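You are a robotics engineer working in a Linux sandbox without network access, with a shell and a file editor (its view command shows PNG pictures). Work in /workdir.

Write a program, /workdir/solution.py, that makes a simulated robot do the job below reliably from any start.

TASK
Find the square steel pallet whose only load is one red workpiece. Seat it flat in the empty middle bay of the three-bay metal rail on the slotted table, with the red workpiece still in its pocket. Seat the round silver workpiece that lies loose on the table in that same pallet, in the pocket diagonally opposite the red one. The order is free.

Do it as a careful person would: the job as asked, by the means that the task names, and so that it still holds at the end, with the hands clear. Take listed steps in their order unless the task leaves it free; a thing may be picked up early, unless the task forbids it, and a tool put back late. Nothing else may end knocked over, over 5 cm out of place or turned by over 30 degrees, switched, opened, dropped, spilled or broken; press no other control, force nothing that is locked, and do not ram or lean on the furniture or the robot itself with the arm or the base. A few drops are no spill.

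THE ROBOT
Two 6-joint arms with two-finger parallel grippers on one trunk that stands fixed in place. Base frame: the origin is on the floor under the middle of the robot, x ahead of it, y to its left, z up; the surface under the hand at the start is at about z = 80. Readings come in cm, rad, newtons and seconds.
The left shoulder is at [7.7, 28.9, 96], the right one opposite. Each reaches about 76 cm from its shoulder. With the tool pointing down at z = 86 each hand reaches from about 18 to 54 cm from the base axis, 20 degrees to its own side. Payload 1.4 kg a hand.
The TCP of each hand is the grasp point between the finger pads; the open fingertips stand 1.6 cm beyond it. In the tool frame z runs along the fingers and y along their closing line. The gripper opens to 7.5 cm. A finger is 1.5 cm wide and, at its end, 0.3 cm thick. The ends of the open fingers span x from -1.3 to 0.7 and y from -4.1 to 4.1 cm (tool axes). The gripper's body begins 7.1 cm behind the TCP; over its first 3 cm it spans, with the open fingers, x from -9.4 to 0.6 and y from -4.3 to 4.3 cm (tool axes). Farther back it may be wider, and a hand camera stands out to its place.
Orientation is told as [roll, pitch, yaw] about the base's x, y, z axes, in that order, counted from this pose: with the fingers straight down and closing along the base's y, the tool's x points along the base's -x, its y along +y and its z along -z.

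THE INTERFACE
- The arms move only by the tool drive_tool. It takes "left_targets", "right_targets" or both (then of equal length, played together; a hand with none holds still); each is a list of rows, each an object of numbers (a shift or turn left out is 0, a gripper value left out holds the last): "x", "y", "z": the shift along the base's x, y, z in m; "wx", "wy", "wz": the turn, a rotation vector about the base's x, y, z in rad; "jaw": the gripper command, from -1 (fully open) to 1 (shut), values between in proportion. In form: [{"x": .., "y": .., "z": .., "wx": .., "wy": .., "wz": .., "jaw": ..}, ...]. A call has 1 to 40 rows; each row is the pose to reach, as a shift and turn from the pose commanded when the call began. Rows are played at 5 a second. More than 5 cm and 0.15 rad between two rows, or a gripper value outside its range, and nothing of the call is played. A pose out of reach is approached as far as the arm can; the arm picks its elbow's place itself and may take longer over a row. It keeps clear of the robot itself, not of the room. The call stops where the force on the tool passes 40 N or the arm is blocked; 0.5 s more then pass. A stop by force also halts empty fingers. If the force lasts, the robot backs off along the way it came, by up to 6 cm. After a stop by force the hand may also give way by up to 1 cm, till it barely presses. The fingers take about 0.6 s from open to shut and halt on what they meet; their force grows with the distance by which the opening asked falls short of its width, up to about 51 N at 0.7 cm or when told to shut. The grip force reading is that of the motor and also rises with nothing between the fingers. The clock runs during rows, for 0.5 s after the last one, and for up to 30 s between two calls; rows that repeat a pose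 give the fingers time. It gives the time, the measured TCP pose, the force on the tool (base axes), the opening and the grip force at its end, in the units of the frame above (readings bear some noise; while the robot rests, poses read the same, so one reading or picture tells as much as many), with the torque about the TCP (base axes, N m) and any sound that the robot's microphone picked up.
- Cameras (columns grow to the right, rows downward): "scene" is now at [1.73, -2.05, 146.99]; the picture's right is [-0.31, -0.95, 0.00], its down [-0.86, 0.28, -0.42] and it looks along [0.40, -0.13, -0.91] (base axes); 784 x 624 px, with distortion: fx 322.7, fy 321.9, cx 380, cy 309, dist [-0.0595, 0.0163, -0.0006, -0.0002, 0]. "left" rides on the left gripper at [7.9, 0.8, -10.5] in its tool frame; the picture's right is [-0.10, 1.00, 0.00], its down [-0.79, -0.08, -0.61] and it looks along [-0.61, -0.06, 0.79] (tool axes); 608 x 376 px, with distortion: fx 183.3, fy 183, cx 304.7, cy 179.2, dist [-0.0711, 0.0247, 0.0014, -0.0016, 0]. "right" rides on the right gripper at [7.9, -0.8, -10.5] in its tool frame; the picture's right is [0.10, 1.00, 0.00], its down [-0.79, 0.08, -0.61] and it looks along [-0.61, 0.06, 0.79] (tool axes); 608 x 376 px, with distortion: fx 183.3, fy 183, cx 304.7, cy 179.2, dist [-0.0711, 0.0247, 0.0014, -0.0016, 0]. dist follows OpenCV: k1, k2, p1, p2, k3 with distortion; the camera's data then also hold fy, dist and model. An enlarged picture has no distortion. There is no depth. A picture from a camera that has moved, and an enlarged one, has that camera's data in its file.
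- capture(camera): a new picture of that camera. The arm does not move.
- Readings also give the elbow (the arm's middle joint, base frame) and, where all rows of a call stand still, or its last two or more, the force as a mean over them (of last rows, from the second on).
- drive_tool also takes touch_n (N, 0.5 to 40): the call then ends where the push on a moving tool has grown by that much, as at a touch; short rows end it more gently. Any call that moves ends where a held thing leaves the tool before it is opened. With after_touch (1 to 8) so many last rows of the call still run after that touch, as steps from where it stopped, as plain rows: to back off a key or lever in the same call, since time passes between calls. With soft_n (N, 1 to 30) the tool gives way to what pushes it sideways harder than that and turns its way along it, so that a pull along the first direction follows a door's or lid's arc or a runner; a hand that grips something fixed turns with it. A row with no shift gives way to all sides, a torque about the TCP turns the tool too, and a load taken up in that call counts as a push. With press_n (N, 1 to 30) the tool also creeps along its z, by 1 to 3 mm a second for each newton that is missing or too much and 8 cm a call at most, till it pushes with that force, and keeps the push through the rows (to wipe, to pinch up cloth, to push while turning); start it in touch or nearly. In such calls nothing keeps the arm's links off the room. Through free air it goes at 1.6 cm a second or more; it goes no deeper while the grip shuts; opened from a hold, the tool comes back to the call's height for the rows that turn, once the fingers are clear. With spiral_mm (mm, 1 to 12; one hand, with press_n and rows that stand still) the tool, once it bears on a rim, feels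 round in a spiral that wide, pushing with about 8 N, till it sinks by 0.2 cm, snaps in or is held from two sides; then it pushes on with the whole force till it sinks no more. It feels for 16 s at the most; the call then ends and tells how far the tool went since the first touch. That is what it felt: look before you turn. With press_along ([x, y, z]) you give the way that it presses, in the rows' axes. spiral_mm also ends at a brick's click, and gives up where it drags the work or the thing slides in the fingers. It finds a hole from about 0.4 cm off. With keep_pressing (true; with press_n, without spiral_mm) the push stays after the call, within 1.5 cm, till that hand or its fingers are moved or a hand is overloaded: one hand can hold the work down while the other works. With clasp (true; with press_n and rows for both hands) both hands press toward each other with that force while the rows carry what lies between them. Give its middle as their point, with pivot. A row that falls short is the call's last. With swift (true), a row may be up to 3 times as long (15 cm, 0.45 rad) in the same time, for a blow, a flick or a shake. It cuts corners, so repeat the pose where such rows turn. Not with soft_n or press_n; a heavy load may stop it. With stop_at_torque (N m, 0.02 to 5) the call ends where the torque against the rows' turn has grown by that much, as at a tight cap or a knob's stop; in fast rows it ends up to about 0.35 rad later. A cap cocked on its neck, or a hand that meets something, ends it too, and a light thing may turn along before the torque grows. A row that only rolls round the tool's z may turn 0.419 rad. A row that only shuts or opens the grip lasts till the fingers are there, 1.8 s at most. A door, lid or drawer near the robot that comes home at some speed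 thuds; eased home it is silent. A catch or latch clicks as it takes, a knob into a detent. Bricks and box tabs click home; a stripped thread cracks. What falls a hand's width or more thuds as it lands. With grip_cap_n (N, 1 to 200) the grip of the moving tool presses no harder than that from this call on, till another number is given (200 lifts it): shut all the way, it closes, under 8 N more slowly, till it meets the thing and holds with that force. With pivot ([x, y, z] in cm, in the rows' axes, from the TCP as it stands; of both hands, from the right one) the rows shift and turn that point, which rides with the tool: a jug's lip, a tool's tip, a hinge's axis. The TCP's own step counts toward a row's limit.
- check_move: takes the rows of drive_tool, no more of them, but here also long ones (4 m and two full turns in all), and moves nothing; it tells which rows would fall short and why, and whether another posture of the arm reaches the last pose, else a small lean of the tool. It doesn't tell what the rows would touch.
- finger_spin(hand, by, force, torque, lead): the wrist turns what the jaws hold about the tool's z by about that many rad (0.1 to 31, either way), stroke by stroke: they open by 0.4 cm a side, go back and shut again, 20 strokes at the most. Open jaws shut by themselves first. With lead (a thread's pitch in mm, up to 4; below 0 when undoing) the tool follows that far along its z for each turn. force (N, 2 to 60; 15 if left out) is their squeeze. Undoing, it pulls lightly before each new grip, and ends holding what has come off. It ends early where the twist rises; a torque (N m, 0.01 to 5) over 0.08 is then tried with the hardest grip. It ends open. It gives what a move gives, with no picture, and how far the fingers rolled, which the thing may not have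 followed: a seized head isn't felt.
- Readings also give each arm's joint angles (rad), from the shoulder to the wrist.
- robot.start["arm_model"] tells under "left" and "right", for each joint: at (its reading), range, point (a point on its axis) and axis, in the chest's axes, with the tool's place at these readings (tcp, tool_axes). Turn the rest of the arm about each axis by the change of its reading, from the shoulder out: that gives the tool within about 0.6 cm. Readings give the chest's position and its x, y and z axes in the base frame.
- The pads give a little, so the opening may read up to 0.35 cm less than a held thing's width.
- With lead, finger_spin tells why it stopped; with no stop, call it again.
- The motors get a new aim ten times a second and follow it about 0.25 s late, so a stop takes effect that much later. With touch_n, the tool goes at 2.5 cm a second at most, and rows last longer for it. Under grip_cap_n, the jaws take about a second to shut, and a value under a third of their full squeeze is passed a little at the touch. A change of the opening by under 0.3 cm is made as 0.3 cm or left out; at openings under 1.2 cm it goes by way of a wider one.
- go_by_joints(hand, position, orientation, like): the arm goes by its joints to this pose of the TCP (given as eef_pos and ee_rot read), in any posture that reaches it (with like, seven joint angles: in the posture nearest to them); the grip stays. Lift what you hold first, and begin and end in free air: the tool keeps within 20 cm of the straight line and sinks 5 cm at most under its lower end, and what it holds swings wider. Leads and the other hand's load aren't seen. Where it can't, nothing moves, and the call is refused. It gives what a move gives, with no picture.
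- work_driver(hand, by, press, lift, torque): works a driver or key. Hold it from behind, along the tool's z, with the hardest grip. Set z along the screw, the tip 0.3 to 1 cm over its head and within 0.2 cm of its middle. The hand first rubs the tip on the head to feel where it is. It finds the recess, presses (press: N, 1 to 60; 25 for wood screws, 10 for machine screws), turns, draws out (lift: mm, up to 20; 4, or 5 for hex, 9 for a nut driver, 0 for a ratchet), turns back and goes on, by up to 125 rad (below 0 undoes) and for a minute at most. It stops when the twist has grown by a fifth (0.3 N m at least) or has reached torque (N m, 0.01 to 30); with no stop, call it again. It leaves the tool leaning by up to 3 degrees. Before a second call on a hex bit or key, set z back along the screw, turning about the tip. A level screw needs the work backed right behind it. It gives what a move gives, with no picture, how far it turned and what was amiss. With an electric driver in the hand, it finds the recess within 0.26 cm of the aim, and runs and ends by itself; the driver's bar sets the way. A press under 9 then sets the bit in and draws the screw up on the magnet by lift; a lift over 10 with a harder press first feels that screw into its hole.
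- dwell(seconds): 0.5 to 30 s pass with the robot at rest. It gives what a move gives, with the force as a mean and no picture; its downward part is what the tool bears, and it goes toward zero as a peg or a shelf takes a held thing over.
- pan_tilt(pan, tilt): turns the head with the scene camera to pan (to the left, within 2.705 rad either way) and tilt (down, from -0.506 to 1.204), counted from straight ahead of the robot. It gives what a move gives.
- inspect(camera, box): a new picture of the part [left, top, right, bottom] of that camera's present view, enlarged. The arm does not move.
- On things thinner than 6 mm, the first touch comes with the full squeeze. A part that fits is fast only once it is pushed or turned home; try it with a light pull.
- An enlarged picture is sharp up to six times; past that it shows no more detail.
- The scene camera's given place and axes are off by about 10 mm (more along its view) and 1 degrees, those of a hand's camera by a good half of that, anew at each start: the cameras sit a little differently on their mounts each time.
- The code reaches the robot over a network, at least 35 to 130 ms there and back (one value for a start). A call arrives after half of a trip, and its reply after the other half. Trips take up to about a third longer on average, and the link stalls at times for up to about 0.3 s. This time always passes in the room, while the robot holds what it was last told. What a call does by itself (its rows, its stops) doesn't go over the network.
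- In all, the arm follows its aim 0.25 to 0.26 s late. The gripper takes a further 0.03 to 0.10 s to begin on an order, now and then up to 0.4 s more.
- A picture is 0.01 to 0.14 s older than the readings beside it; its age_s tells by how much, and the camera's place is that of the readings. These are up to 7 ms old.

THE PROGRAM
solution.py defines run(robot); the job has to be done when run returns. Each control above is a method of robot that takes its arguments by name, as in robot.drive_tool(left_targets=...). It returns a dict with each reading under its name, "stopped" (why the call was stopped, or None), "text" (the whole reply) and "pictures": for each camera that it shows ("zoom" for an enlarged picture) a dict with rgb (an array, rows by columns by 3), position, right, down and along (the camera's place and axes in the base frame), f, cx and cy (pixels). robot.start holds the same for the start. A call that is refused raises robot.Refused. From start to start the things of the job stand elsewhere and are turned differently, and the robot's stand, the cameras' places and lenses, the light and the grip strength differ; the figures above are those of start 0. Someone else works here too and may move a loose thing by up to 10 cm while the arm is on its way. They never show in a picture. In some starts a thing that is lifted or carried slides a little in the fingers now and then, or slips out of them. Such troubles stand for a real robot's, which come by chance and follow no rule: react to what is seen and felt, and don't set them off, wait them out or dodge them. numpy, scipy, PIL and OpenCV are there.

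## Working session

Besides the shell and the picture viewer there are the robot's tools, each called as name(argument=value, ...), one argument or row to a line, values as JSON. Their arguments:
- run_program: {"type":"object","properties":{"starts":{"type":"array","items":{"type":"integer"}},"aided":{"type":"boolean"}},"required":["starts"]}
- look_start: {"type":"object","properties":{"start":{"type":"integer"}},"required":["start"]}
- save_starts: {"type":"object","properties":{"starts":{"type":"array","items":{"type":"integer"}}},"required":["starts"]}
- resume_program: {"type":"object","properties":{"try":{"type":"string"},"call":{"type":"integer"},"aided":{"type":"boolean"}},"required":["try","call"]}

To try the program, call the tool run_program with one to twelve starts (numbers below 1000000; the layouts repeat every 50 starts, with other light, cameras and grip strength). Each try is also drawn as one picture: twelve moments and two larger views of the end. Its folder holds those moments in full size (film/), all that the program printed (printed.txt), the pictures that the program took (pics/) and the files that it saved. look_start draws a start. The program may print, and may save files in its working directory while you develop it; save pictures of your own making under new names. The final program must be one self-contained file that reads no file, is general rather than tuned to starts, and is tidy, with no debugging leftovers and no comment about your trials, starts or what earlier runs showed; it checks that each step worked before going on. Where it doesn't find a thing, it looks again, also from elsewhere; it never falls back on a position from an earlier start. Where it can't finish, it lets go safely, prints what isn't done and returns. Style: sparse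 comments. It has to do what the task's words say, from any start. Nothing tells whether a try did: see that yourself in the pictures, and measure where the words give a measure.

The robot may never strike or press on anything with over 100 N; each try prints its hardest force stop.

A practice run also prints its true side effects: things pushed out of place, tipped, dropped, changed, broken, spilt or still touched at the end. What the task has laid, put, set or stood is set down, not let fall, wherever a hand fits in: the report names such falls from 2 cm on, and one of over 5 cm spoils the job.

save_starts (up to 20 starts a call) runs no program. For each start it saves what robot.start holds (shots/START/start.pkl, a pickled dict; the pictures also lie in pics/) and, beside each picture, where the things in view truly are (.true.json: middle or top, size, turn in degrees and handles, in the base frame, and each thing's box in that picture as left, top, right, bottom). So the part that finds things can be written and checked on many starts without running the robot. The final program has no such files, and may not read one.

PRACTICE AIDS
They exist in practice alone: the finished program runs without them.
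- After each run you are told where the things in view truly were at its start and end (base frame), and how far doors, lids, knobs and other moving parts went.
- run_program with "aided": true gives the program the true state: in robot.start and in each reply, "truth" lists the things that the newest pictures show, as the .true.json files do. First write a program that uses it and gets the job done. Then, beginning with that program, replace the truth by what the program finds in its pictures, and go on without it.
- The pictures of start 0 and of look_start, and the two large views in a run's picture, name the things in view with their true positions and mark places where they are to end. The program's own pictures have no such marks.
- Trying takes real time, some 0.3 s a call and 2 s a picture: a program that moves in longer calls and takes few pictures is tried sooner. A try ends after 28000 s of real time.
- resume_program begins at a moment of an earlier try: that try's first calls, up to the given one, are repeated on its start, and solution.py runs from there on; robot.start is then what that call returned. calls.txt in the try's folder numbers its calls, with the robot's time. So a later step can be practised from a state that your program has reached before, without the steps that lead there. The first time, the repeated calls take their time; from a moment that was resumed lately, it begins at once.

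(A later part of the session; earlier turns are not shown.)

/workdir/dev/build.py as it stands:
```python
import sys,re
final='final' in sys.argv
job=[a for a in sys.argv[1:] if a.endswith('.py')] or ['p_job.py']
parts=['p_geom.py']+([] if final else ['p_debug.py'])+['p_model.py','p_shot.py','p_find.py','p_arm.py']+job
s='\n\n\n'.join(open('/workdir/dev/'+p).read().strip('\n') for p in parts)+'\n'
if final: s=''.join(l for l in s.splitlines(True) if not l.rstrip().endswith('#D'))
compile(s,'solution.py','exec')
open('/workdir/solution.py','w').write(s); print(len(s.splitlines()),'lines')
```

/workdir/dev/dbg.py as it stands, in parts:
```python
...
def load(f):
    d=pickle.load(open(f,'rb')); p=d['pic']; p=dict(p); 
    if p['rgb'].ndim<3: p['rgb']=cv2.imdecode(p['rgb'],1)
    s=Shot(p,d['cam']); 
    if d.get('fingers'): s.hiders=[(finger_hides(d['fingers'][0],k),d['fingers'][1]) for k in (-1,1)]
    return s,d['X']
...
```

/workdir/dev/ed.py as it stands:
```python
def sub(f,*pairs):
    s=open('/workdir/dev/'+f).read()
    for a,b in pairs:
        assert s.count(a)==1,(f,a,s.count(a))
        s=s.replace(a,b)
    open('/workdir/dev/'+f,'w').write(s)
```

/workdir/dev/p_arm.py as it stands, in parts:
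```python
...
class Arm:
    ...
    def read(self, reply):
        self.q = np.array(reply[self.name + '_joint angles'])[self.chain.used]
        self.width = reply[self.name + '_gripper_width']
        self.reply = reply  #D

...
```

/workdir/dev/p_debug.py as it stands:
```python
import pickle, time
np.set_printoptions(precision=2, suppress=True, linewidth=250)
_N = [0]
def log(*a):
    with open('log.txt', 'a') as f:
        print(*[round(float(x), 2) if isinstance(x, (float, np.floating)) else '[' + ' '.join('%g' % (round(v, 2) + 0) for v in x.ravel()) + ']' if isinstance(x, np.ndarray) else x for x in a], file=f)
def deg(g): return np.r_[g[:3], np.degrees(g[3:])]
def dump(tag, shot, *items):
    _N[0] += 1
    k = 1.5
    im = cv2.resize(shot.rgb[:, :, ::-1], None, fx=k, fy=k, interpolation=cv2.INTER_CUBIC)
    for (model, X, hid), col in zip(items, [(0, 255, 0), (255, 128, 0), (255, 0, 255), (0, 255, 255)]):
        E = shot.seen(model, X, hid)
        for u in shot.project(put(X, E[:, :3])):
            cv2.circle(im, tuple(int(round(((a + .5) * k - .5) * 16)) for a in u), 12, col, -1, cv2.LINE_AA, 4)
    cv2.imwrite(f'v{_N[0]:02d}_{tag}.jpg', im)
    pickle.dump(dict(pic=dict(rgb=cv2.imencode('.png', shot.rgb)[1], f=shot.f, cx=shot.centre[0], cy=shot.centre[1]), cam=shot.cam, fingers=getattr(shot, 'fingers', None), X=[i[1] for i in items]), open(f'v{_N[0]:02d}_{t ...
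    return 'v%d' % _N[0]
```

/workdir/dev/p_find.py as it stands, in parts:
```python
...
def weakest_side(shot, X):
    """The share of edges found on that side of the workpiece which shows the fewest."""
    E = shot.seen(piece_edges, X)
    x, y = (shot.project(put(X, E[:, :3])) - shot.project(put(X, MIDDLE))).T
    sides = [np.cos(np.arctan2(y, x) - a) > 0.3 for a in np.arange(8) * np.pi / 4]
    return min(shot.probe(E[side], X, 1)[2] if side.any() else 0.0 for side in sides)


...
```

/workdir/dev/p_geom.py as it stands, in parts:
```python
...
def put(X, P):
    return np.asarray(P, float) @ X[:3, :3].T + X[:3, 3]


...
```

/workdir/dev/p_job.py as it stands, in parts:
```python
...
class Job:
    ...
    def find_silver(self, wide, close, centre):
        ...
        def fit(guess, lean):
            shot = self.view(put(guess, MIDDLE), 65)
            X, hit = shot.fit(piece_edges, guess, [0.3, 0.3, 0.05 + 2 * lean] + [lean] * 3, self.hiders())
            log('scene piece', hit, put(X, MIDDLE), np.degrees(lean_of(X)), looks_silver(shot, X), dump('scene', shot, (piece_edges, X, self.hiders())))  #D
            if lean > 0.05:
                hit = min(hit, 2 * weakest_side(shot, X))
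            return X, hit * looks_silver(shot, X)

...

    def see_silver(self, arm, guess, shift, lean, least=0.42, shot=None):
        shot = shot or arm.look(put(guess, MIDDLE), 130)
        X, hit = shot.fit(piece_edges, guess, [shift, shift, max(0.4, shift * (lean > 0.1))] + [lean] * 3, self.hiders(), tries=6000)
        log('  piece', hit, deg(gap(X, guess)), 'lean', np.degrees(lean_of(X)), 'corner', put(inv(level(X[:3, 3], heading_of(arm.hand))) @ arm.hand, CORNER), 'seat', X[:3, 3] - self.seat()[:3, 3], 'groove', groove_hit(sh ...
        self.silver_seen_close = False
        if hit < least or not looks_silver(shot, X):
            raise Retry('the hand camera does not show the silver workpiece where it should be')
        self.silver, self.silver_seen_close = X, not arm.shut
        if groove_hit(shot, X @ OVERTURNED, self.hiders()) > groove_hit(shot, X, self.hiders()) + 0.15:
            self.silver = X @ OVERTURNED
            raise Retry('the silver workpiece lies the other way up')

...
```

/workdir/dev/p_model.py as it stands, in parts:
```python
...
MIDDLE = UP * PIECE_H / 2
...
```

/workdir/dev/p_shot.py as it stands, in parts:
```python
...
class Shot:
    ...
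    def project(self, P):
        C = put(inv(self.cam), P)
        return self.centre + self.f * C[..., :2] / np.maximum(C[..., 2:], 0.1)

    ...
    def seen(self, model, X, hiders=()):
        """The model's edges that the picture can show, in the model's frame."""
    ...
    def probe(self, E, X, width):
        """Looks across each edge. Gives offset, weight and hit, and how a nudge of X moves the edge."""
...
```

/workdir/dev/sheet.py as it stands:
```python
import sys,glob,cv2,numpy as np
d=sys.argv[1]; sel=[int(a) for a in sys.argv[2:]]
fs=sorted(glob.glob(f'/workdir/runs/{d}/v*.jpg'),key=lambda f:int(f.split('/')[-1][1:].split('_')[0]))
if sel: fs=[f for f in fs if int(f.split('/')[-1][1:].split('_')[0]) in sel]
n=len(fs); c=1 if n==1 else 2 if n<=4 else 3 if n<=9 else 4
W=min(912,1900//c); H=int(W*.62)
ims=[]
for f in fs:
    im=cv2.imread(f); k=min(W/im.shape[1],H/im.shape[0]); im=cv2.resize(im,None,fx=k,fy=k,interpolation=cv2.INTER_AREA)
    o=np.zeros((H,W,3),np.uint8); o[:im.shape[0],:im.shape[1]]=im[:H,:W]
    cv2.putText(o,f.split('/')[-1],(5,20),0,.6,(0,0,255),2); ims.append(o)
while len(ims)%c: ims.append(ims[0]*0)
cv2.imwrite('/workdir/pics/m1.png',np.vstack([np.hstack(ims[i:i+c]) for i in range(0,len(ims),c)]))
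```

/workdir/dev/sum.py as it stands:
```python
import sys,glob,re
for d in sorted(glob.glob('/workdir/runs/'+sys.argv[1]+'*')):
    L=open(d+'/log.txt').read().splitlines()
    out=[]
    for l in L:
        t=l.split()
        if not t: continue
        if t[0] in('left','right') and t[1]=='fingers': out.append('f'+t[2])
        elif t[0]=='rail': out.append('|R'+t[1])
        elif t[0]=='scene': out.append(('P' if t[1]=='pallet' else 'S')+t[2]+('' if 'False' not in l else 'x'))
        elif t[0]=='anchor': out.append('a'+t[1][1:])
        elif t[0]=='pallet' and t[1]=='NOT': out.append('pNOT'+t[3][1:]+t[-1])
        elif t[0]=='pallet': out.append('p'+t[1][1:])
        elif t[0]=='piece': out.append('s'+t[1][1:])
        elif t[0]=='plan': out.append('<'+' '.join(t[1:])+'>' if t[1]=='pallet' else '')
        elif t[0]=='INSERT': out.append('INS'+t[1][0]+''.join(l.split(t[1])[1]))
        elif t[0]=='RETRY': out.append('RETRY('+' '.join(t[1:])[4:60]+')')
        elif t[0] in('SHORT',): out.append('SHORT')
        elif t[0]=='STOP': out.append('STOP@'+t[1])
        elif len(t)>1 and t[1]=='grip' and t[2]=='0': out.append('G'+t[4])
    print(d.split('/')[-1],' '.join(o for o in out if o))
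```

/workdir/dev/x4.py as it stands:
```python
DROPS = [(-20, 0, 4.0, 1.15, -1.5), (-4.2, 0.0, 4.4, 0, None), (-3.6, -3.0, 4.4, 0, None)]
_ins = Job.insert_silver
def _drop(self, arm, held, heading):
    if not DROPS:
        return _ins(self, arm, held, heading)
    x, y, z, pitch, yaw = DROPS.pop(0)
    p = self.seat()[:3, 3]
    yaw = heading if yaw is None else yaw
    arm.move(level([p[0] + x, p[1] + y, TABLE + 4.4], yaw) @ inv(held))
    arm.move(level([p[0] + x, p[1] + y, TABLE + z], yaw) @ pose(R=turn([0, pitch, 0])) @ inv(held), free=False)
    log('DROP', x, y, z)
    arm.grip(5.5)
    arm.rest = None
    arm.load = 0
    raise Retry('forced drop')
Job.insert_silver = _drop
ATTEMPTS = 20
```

```bash
cd /workdir/dev; sed -i '/^ATTEMPTS/d' x4.py; python3 build.py p_job.py x4.py
```

```text
1215 lines
```

run_program(
  starts=[14,15],
  aided=true,
)

```text
start 14: the program ran to its end; ended at 337 s after 266 calls; force stops 0; side effects: none; picture: runs/020_start14/film.png
truly, at the start (base frame, cm): steel pallet three middle [55.0, 1.0, 81.0], turned -90.0 degrees; middle rail bay top [55.0, 13.4, 80.3], turned -90.0 degrees; silver workpiece middle [41.9, -1.5, 81.2], turned 20.0 degrees; front left pocket of pallet three top [52.3, 3.7, 80.6], turned -90.0 degrees; steel pallet two middle [55.0, 25.8, 81.0], turned -90.0 degrees; red workpiece middle [57.7, -1.7, 81.8], turned -90.0 degrees
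truly, at the end (base frame, cm): steel pallet three middle [55.0, 13.4, 81.0], turned -90.0 degrees; middle rail bay top [55.0, 13.4, 80.3], turned -90.0 degrees; silver workpiece middle [52.4, 16.1, 81.8], turned -140.0 degrees; front left pocket of pallet three top [52.3, 16.1, 80.6], turned -90.0 degrees; near arm right jaw middle [45.0, -46.9, 81.8], slid to -0.0 (shut -0.4, open 1.7); near arm wrist middle [48.8, -48.7, 86.6], turned to 2.0 degrees (shut -60.0, open 70.0); near arm left jaw middle [45.0, -50.5, 81.8], slid to -0.0 (shut -0.4, open 1.7); near arm forearm middle [55.8, -48.7, 95.0], turned to 48.0 degrees (shut -30.0, open 60.0); steel pallet two middle [55.0, 25.8, 81.0], turned -90.0 degrees; red air valve middle [41.5, -51.8, 75.1], turned to 0.0 degrees (shut 0.0, open 90.0); near arm upper link middle [61.5, -49.7, 95.7], turned to 0.0 degrees (shut -12.0, open 40.0); near arm turret middle [62.6, -48.3, 87.1], turned to 0.0 degrees (shut -110.0, open 12.0); red workpiece middle [57.6, 10.7, 81.8], turned -89.0 degrees
truly, parts that move: near arm right jaw slides from -4 (shut) to 17 (open) mm: -0 at the start, -0 to -0 on the way, -0 at the end; near arm wrist turns from -60 (shut) to 70 (open) degrees: 2 at the start, 2 to 2 on the way, 2 at the end; near arm left jaw slides from -4 (shut) to 17 (open) mm: -0 at the start, -0 to -0 on the way, -0 at the end; near arm forearm turns from -30 (shut) to 60 (open) degrees: 48 at the start, 48 to 48 on the way, 48 at the end; red air valve turns from 0 (shut) to 90 (open) degrees: 0 at the start, 0 to 0 on the way, 0 at the end; near arm upper link turns from -12 (shut) to 40 (open) degrees: 0 at the start, 0 to 0 on the way, 0 at the end; near arm turret turns from -110 (shut) to 12 (open) degrees: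 0 at the start, 0 to 0 on the way, 0 at the end; test button slides from 0 (shut) to 4 (open) mm: -0 at the start, -0 to -0 on the way, -0 at the end
Looking again: forced drop
Looking again: forced drop
Looking again: the hand camera does not show the silver workpiece where it should be
Looking again: forced drop
Looking again: the silver workpiece lies the other way up
Done: the pallet lies in the middle bay with both workpieces in their pockets.

start 15: the program ran to its end; ended at 399 s after 302 calls; force stops 0; side effects: none; picture: runs/020_start15/film.png
truly, at the start (base frame, cm): steel pallet three middle [55.0, 1.0, 81.0], turned -90.0 degrees; middle rail bay top [55.0, 13.4, 80.3], turned -90.0 degrees; silver workpiece middle [34.7, 1.6, 81.2], turned -33.0 degrees; front left pocket of pallet three top [52.3, 3.7, 80.6], turned -90.0 degrees; steel pallet two middle [55.0, 25.8, 81.0], turned -90.0 degrees; red workpiece middle [57.7, -1.7, 81.8], turned -90.0 degrees
truly, at the end (base frame, cm): steel pallet three middle [54.8, 13.4, 81.0], turned -88.0 degrees; middle rail bay top [55.0, 13.4, 80.3], turned -90.0 degrees; silver workpiece middle [52.2, 16.0, 81.8], turned -72.0 degrees; front left pocket of pallet three top [52.0, 16.0, 80.6], turned -88.0 degrees; near arm right jaw middle [45.0, -46.9, 81.8], slid to -0.0 (shut -0.4, open 1.7); near arm wrist middle [48.7, -48.7, 86.6], turned to 2.0 degrees (shut -60.0, open 70.0); near arm left jaw middle [45.0, -50.5, 81.8], slid to -0.0 (shut -0.4, open 1.7); near arm forearm middle [55.8, -48.7, 95.0], turned to 48.0 degrees (shut -30.0, open 60.0); red air valve middle [41.5, -51.9, 75.1], turned to 0.0 degrees (shut 0.0, open 90.0); steel pallet two middle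 [55.0, 25.8, 81.0], turned -90.0 degrees; near arm upper link middle [61.5, -49.7, 95.7], turned to 0.0 degrees (shut -12.0, open 40.0); near arm turret middle [62.6, -48.4, 87.1], turned to 0.0 degrees (shut -110.0, open 12.0); red workpiece middle [57.6, 10.6, 81.8], turned -92.0 degrees
truly, parts that move: near arm right jaw slides from -4 (shut) to 17 (open) mm: -0 at the start, -0 to -0 on the way, -0 at the end; near arm wrist turns from -60 (shut) to 70 (open) degrees: 2 at the start, 2 to 2 on the way, 2 at the end; near arm left jaw slides from -4 (shut) to 17 (open) mm: -0 at the start, -0 to -0 on the way, -0 at the end; near arm forearm turns from -30 (shut) to 60 (open) degrees: 48 at the start, 48 to 48 on the way, 48 at the end; red air valve turns from 0 (shut) to 90 (open) degrees: 0 at the start, 0 to 0 on the way, 0 at the end; near arm upper link turns from -12 (shut) to 40 (open) degrees: 0 at the start, 0 to 0 on the way, 0 at the end; near arm turret turns from -110 (shut) to 12 (open) degrees: 0 at the start, 0 to 0 on the way, 0 at the end; test button slides from 0 (shut) to 4 (open) mm: -0 at the start, -0 to -0 on the way, -0 at the end
Looking again: the left arm stopped (stopped in row 7 (left hand): the held thing left the tool; the commanded pose is now the measured one)
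Looking again: the hand camera does not show the silver workpiece where it should be
Looking again: the hand camera does not show the silver workpiece where it should be
Looking again: the left arm stopped (stopped in row 7 (left hand): the held thing left the tool; the commanded pose is now the measured one)
Looking again: forced drop
Looking again: the hand camera does not show the silver workpiece where it should be
Looking again: the left arm stopped (stopped in row 8 (left hand): the held thing left the tool; the commanded pose is now the measured one)
Looking again: forced drop
Looking again: the left arm stopped (stopped in row 7 (left hand): the held thing left the tool; the commanded pose is now the measured one)
Looking again: forced drop
Looking again: the silver workpiece lies the other way up
Done: the pallet lies in the middle bay with both workpieces in their pockets.
```

```bash
cd /workdir; python3 dev/sum.py 020 | cut -c1-3000; for d in runs/020*; do grep -n -B3 "RETRY the hand\|SHORT" $d/log.txt | cut -c1-230; done
```

```text
020_start14 f0.68 f0.75 |R0.63 P0.62 S0.66 <pallet left 1 24.0 0.8> a.59 a.6 p.59 <pallet left 1 26.0 0.8> a.63 p.59 a.59 p.59 G3.28 a.63 p.6 a.61 p.58 a.55 p.58 s.61 s.67 s.72 G3.87 RETRY(ed drop) P0.57 S0.24 S0.13 S0.12 S0.16 S0.35 S0.33 S0.3 S0.23 S0.33 S0.21 S0.17 S0.38 S0.57 s.49 s.51 s.66 G3.9 P0.58 S0.23 S0.69 s.57 s.59 s.68 G3.87 RETRY(ed drop) |R0.63 P0.57 S0.21 S0.11 S0.07 S0.09 S0.57 S0.34 S0.31 S0.41 S0.58 S0.45 S0.44 S0.57 s.34 RETRY(hand camera does not show the silver workpiece where it ) P0.56 S0.2 S0.12 S0.08 S0.11 S0.31 S0.59 S0.33 S0.57 S0.36 S0.45 S0.62 a.54 a.58 p.52 s.42 s.52 s.56 G3.87 P0.56 S0.22 S0.13 S0.1 S0.13 S0.32 S0.4 S0.58 S0.34 S0.37 S0.65 s.55 s.61 s.66 G3.92 P0.56 S0.22 S0.73 s.54 s.58 s.67 G3.87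 RETRY(ed drop) P0.56 S0.21 S0.66 s.52 RETRY(silver workpiece lies the other way up) P0.56 S0.7 s.54 s.55 s.64 G3.89 P0.56 S0.21 S0.12 S0.11 S0.12 S0.31 S0.56 S0.6 S0.35 S0.33 S0.69 s.53 s.54 s.59 G3.89 P0.56 S0.22 S0.73 s.56 s.56 s.68 G3.87 a.57 p.61 s.61 INST [0.03 -0.15 -0.02] a.6 p.58 s.51 P0.52x S0.69
020_start15 f0.71 f0.8 |R0.61 P0.61 S0.59 <pallet left 1 26.0 0.8> a.53 a.54 p.53 <pallet left 1 26.0 0.8> a.55 p.53 a.54 p.51 G3.27 a.53 p.54 a.56 p.54 STOP@28.7 RETRY(left arm stopped (stopped in row 7 (left hand): the held) P0.63 S0.22 S0.59 <pallet left 1 26.0 0.8> a.49 p.54 <pallet left 1 26.0 0.8> a.54 p.53 a.48 p.49 G3.27 a.48 p.55 a.49 p.55 a.52 p.53 s.53 s.12 RETRY(hand camera does not show the silver workpiece where it ) P0.58 S0.24 S0.72 s.41 RETRY(hand camera does not show the silver workpiece where it ) |R0.62 P0.58 S0.25 S0.71 s.45 s.54 s.62 G3.88 STOP@92.7 RETRY(left arm stopped (stopped in row 7 (left hand): the held) P0.58 S0.24 S0.73 s.51 s.52 s.62 G3.88 RETRY(ed drop) P0.58 S0.24 S0.13 S0.04 S0.12 S0.41 S0.29 S0.31 S0.26 S0.44 S0.5 s.17 RETRY(hand camera does not show the silver workpiece where it ) P0.58 S0.24 S0.09 S0.12 S0.13 S0.42 S0.24 S0.32 S0.56 S0.23 S0.65 s.49 s.55 s.61 G3.91 P0.58 S0.24 S0.74 s.45 s.53 s.59 G3.88 STOP@192.0 RETRY(left arm stopped (stopped in row 8 (left hand): the held) P0.58 S0.25 S0.77 s.49 s.58 s.6 G3.88 RETRY(ed drop) P0.58 S0.25 S0.13 S0.12 S0.06 S0.29 S0.33 S0.43 S0.56 S0.34 S0.67 s.47 s.56 s.66 G3.91 P0.57 S0.24 S0.73 s.49 s.52 s.59 G3.88 STOP@270.1 RETRY(left arm stopped (stopped in row 7 (left hand): the held) P0.58 S0.24 S0.78 s.49 s.52 s.63 G3.88 RETRY(ed drop) P0.58 S0.25 S0.69 s.46 s.51 RETRY(silver workpiece lies the other way up) P0.58 S0.71 s.61 s.63 s.65 G3.88 P0.58 S0.24 S0.12 S0.13 S0.13 S0.58 S0.32 S0.57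 S0.29 S0.24 S0.27 S0.7 s.48 s.47 s.52 G3.91 P0.58 S0.24 S0.72 s.48 s.53 s.59 G3.88 a.55 p.56 s.51 INST [0.08 0.16 0.03] a.56 p.55 s.4 P0.52x S0.59
119-plan righting left [30.85 42.97 49.85] [0.6 -0.8 -0.02]
120-l 140.0 to [63.5 48.7 90.1] err [-0.02 -0.03 -0.02 0.02 0.09 -0.31] sag [0.1 -0.2 0.1] q3 0.85 Fz 0.0 w 6.58
121-  piece 0.34 [-0.87 -0.05 0.68 -0.08 0.02 -4.4] lean 90.81 corner [-0.16 -1.66 5.63] seat [11.86 33.62 2.3] groove 0.0 0.0 v48
122:RETRY the hand camera does not show the silver workpiece where it should be
62-  piece 0.53 [-0.93 3.93 -0.09 -0.61 -0.36 0] lean 0.61 corner [1.99 -2.5 8.33] seat [-18.31 -10.81 -0.5] groove 0.32 0.23 v17
63-l 64.2 to [33.9 6.5 86.1] err [-0.01 0.08 0.12 -0.05 0 0.13] sag [0 0.5 -0.8] q3 1.9 Fz 0.2 w 6.57
64-  piece 0.12 [-1.61 -0.09 -1.17 -0.21 -0.3 0] lean 0.95 corner [0.61 1.23 5.63] seat [-19.92 -10.9 -1.67] groove 0.23 0.09 v18
65:RETRY the hand camera does not show the silver workpiece where it should be
--
70-plan silver left [-35.12 -15.57 18]
71-l 72.8 to [32.5 11.3 89.9] err [-0.09 -0.03 0.06 -0.11 -0.1 -0.02] sag [-0.2 0.6 -0.8] q3 1.99 Fz 1.8 w 6.57
72-  piece 0.41 [-0.18 -0.01 -0.05 -0.51 -0.34 0] lean 0.46 corner [-1.33 0.03 8.26] seat [-19 -6.47 -0.5] groove 0.19 0.16 v22
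73:RETRY the hand camera does not show the silver workpiece where it should be
--
121-plan righting left [-53.8 14.32 49.85] [0.56 -0.83 0.02]
122-l 135.6 to [53.6 42.7 90.1] err [-0.26 0.04 -0.32 -0.13 0.43 -0.05] sag [-0.2 0.1 -0.1] q3 0.78 Fz 1.1 w 6.57
123-  piece 0.17 [1.66 -0.38 -0.55 3.36 2.11 -4.21] lean 92.55 corner [-1.71 -1.37 6.62] seat [2.92 25.26 0.98] groove 0.2 0.27 v46
124:RETRY the hand camera does not show the silver workpiece where it should be
```

```bash
cd /workdir; sed -n 106,119p runs/020_start14/log.txt | cut -c1-100; sed -n 110,121p runs/020_start15/log.txt | cut -c1-100; python3 dev/sheet.py 020_start14 47 48; cp pics/m1.png pics/m2.png; python3 dev/sheet.py 020_start15 45 46; python3 -c "
import cv2,numpy as np
cv2.imwrite('/workdir/pics/m1.png',np.vstack([cv2.imread('/workdir/pics/m2.png'),cv2.imread('/workdir/pics/m1.png')]))"
```

```text
scene pallet 0.57 0.57 [0.02 -0.01 0.28 0.01 0.16 -90.13] [np.True_, np.True_, np.True_] v35
scene piece 0.21 [50.53 16.74 81.69] 0.09 True v36
scene piece 0.11 [38.68 15.91 81.24] 0.03 True v37
scene piece 0.07 [36.91 15 81.25] 0.06 True v38
scene piece 0.09 [48.38 49.92 81.25] 0.01 True v39
scene piece 0.57 [50.68 8.72 82.63] 92.7 True v40
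scene piece 0.34 [47.97 12.03 82.58] 55.17 True v41
scene piece 0.31 [50.37 11.17 82.7] 37.55 True v42
scene piece 0.41 [54.73 8.83 82.7] 93.08 True v43
scene piece 0.58 [55.87 8.86 82.31] 92.73 True v44
scene piece 0.45 [48.8 38.81 81.96] 89.6 True v45
scene piece 0.44 [51.13 40.5 81.99] 89.14 True v46
scene piece 0.57 [64.92 49.49 82.06] 90.86 True v47
plan righting left [30.85 42.97 49.85] [0.6 -0.8 -0.02]
scene pallet 0.58 0.58 [-0.08 0.08 0.3 -0.03 0.11 -90.04] [np.True_, np.True_, np.True_] v35
scene piece 0.24 [51.46 16.97 81.71] 0.17 True v36
scene piece 0.13 [32.61 12.86 81.26] 0.09 True v37
scene piece 0.04 [48.45 51.07 81.25] 0.01 True v38
scene piece 0.12 [9.89 34.07 81.25] 0.09 True v39
scene piece 0.41 [55.68 8.92 82.66] 93.45 True v40
scene piece 0.29 [50.5 11.23 83.25] 25.71 True v41
scene piece 0.31 [51.21 23.46 82.65] 38.69 True v42
scene piece 0.26 [50.88 16.86 82.73] 30.4 True v43
scene piece 0.44 [51.54 8.88 82.54] 93.37 True v44
scene piece 0.5 [54.34 41.69 82.04] 88.59 True v45
plan righting left [-53.8 14.32 49.85] [0.56 -0.83 0.02]
```

View /workdir/pics/m1.png

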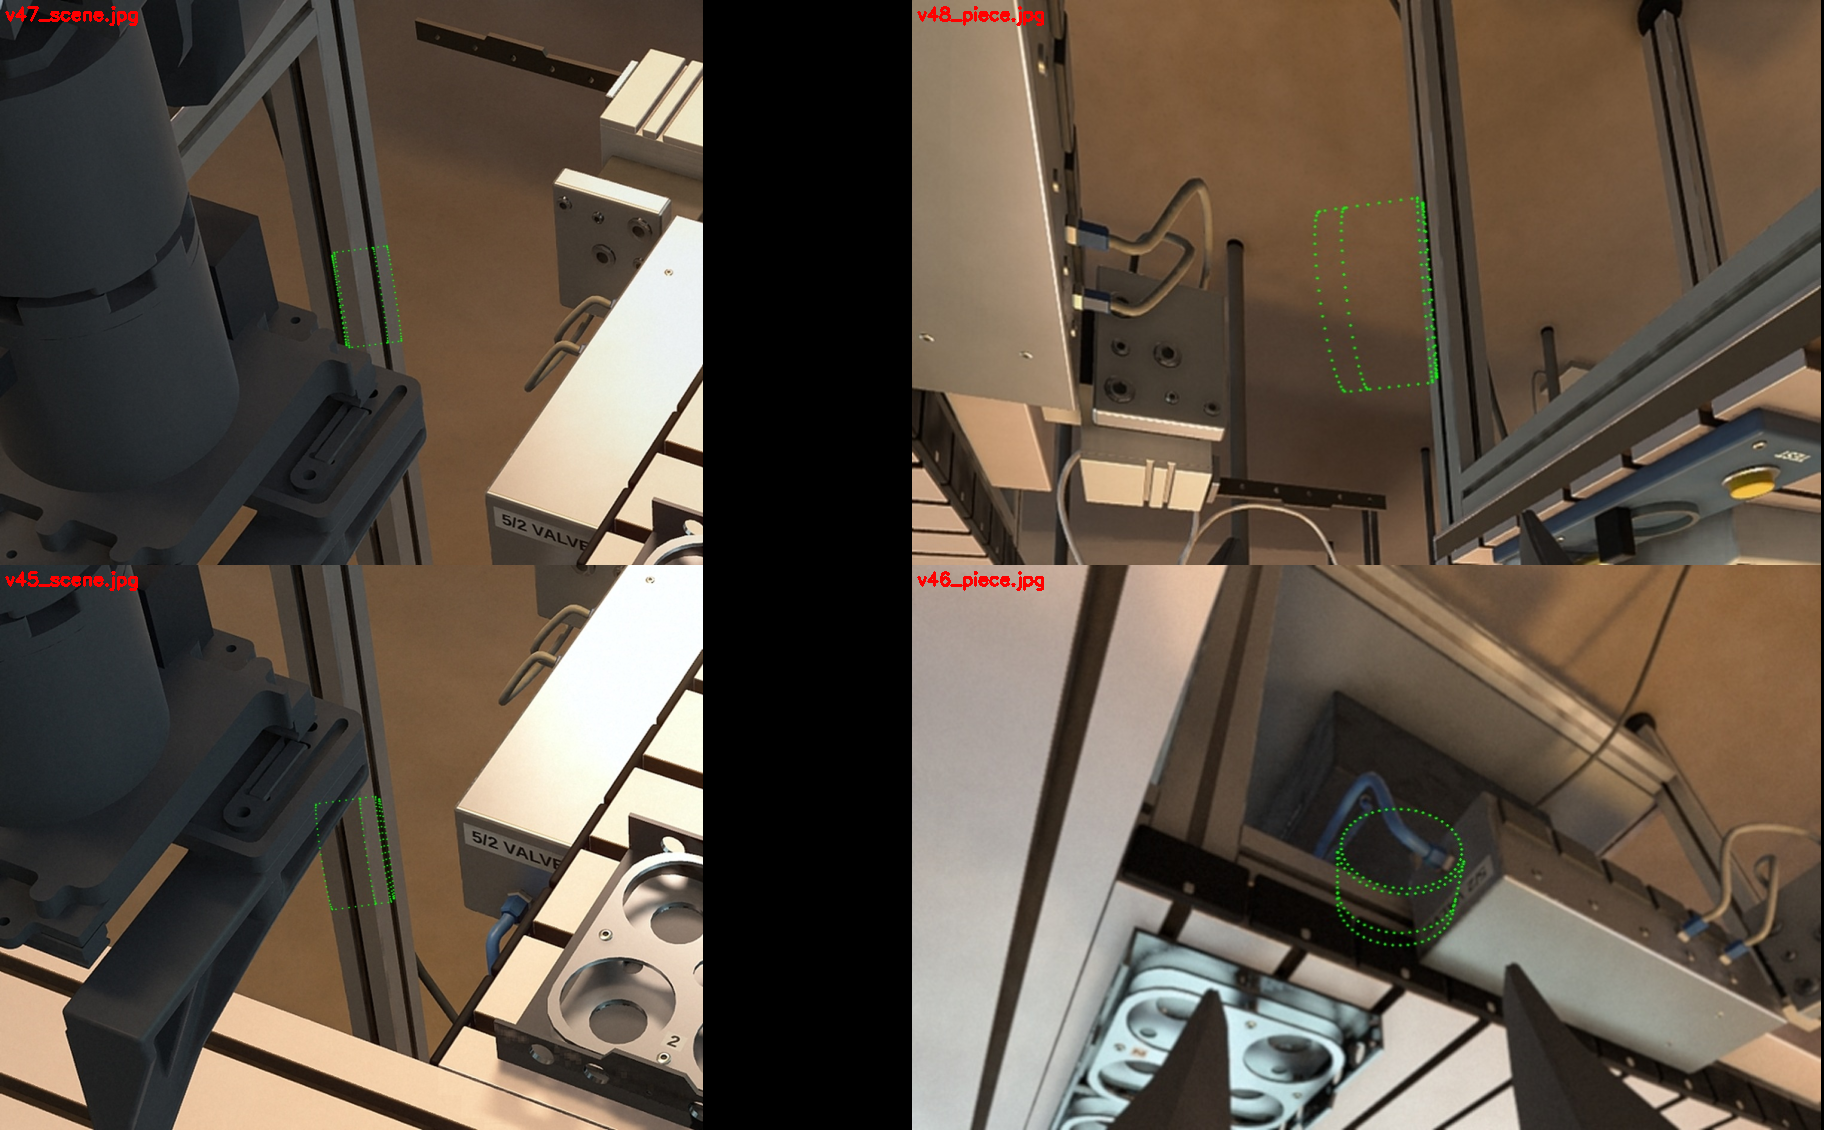

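```bash
cd /workdir/dev; cat > t12.py <<'E'
exec(open('dbg.py').read())
def worst(shot,X):
    E=shot.seen(piece_edges,X)
    a,b=(shot.project(put(X,E[:,:3]+k*E[:,3:]))@[1,1j] for k in (0,0.1))
    n=1j*(b-a); n*=np.sign((n.conj()*(a-shot.project(put(X,MIDDLE))@[1,1j])).real)
    sides=[np.cos(np.angle(n)-t)>0.6 for t in np.arange(8)*np.pi/4]
    return min(shot.probe(E[s],X,1)[2] if s.any() else 0 for s in sides)
R=[]
for run in sorted(glob.glob('/workdir/runs/01[89]*')+glob.glob('/workdir/runs/020*')):
    for l in open(run+'/log.txt'):
        if l.startswith('scene piece') and float(l.split()[2])>0.4:
            v=l.split()[-1]; f=run+'/v%02d_scene.pkl'%int(v[1:])
            s,X=load(f); X=X[0]
            R.append((worst(s,X),weakest_side(s,X),run[-11:],l.strip()[12:]))
for r in sorted(R)[::-1]:
    if r[0]<0.5 and r[0]>0.04: print('%.2f %.2f'%r[:2],*r[2:])
print(len(R), sum(r[0]<=.04 for r in R))
E
python3 t12.py
```

```text
0.48 0.51 020_start14 0.65 [35.87 16.19 82.25] 89.95 True v75
0.48 0.64 020_start14 0.69 [35.83 13.84 81.28] 0.15 True v31
0.47 0.65 020_start15 0.73 [36.49 14.76 81.28] 0.11 True v89
0.46 0.63 018_start13 0.74 [28.7 11.91 81.31] 0.14 True v13
0.45 0.46 018_start51 0.65 [59.67 8.92 82.75] 24.85 True v43
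0.44 0.57 019_start15 0.74 [38.8 15.05 81.29] 0.16 True v79
0.43 0.43 019_start15 0.58 [38.63 15.92 82.2] 89.85 True v61
0.43 0.44 019_start15 0.64 [34.19 13.46 82.14] 90.25 True v24
0.43 0.57 019_start15 0.64 [39.29 13.93 81.29] 0.12 True v119
0.43 0.62 020_start15 0.74 [36.3 14.6 81.28] 0.12 True v63
0.42 0.57 020_start14 0.73 [36.45 14.81 81.29] 0.09 True v81
0.42 0.60 020_start14 0.73 [36.23 14.24 81.29] 0.09 True v110
0.41 0.54 020_start15 0.71 [33.53 10.63 81.27] 0.1 True v25
0.41 0.45 020_start15 0.59 [52.24 16.92 81.9] 2.51 True v135
0.40 0.48 020_start15 0.65 [33.4 13.47 82.18] 90.27 True v57
0.39 0.59 019_start15 0.65 [39.29 13.93 81.29] 0.14 True v111
0.38 0.58 019_start15 0.64 [39.29 13.93 81.29] 0.12 True v127
0.38 0.58 019_start15 0.64 [39.29 13.93 81.29] 0.13 True v103
0.37 0.54 019_start15 0.71 [39.34 13.95 81.2] 179.96 True v114
0.36 0.53 019_start15 0.68 [39.38 13.97 81.13] 179.88 True v122
0.34 0.36 019_start14 0.58 [32.46 13.26 82.09] 90.25 True v24
0.33 0.31 019_start15 0.59 [35.02 2.34 81.3] 0.13 True v2
0.30 0.24 020_start15 0.59 [35 2.35 81.32] 0.11 True v2
0.30 0.26 020_start15 0.59 [35 2.35 81.31] 0.1 True v10
0.25 0.29 020_start14 0.57 [32.5 13.18 82.08] 90.29 True v25
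0.06 0.03 020_start15 0.58 [56.58 8.95 82.55] 93.74 True v114
104 35
```

```bash
cd /workdir/dev; cat > /tmp/e.py <<'E'
from ed import sub
sub('p_find.py',
('''    x, y = (shot.project(put(X, E[:, :3])) - shot.project(put(X, MIDDLE))).T
    sides = [np.cos(np.arctan2(y, x) - a) > 0.3 for a in np.arange(8) * np.pi / 4]
''','''    a, b, middle = (shot.project(put(X, P)) @ [1, 1j] for P in (E[:, :3], E[:, :3] + 0.1 * E[:, 3:], MIDDLE))
    outward = np.angle(1j * (b - a) * np.sign(((a - middle) / (b - a + 1e-12)).imag))
    sides = [np.cos(outward - k * np.pi / 4) > 0.6 for k in range(8)]
'''))
sub('p_job.py',('2 * weakest_side','2.5 * weakest_side'),('least=0.42','least=0.37'))
E
PYTHONPATH=. python3 /tmp/e.py; python3 t12.py | tail -6; python3 build.py
```

```text
0.33 0.33 019_start15 0.59 [35.02 2.34 81.3] 0.13 True v2
0.30 0.30 020_start15 0.59 [35 2.35 81.32] 0.11 True v2
0.30 0.30 020_start15 0.59 [35 2.35 81.31] 0.1 True v10
0.25 0.25 020_start14 0.57 [32.5 13.18 82.08] 90.29 True v25
0.06 0.06 020_start15 0.58 [56.58 8.95 82.55] 93.74 True v114
104 35
1198 lines
```

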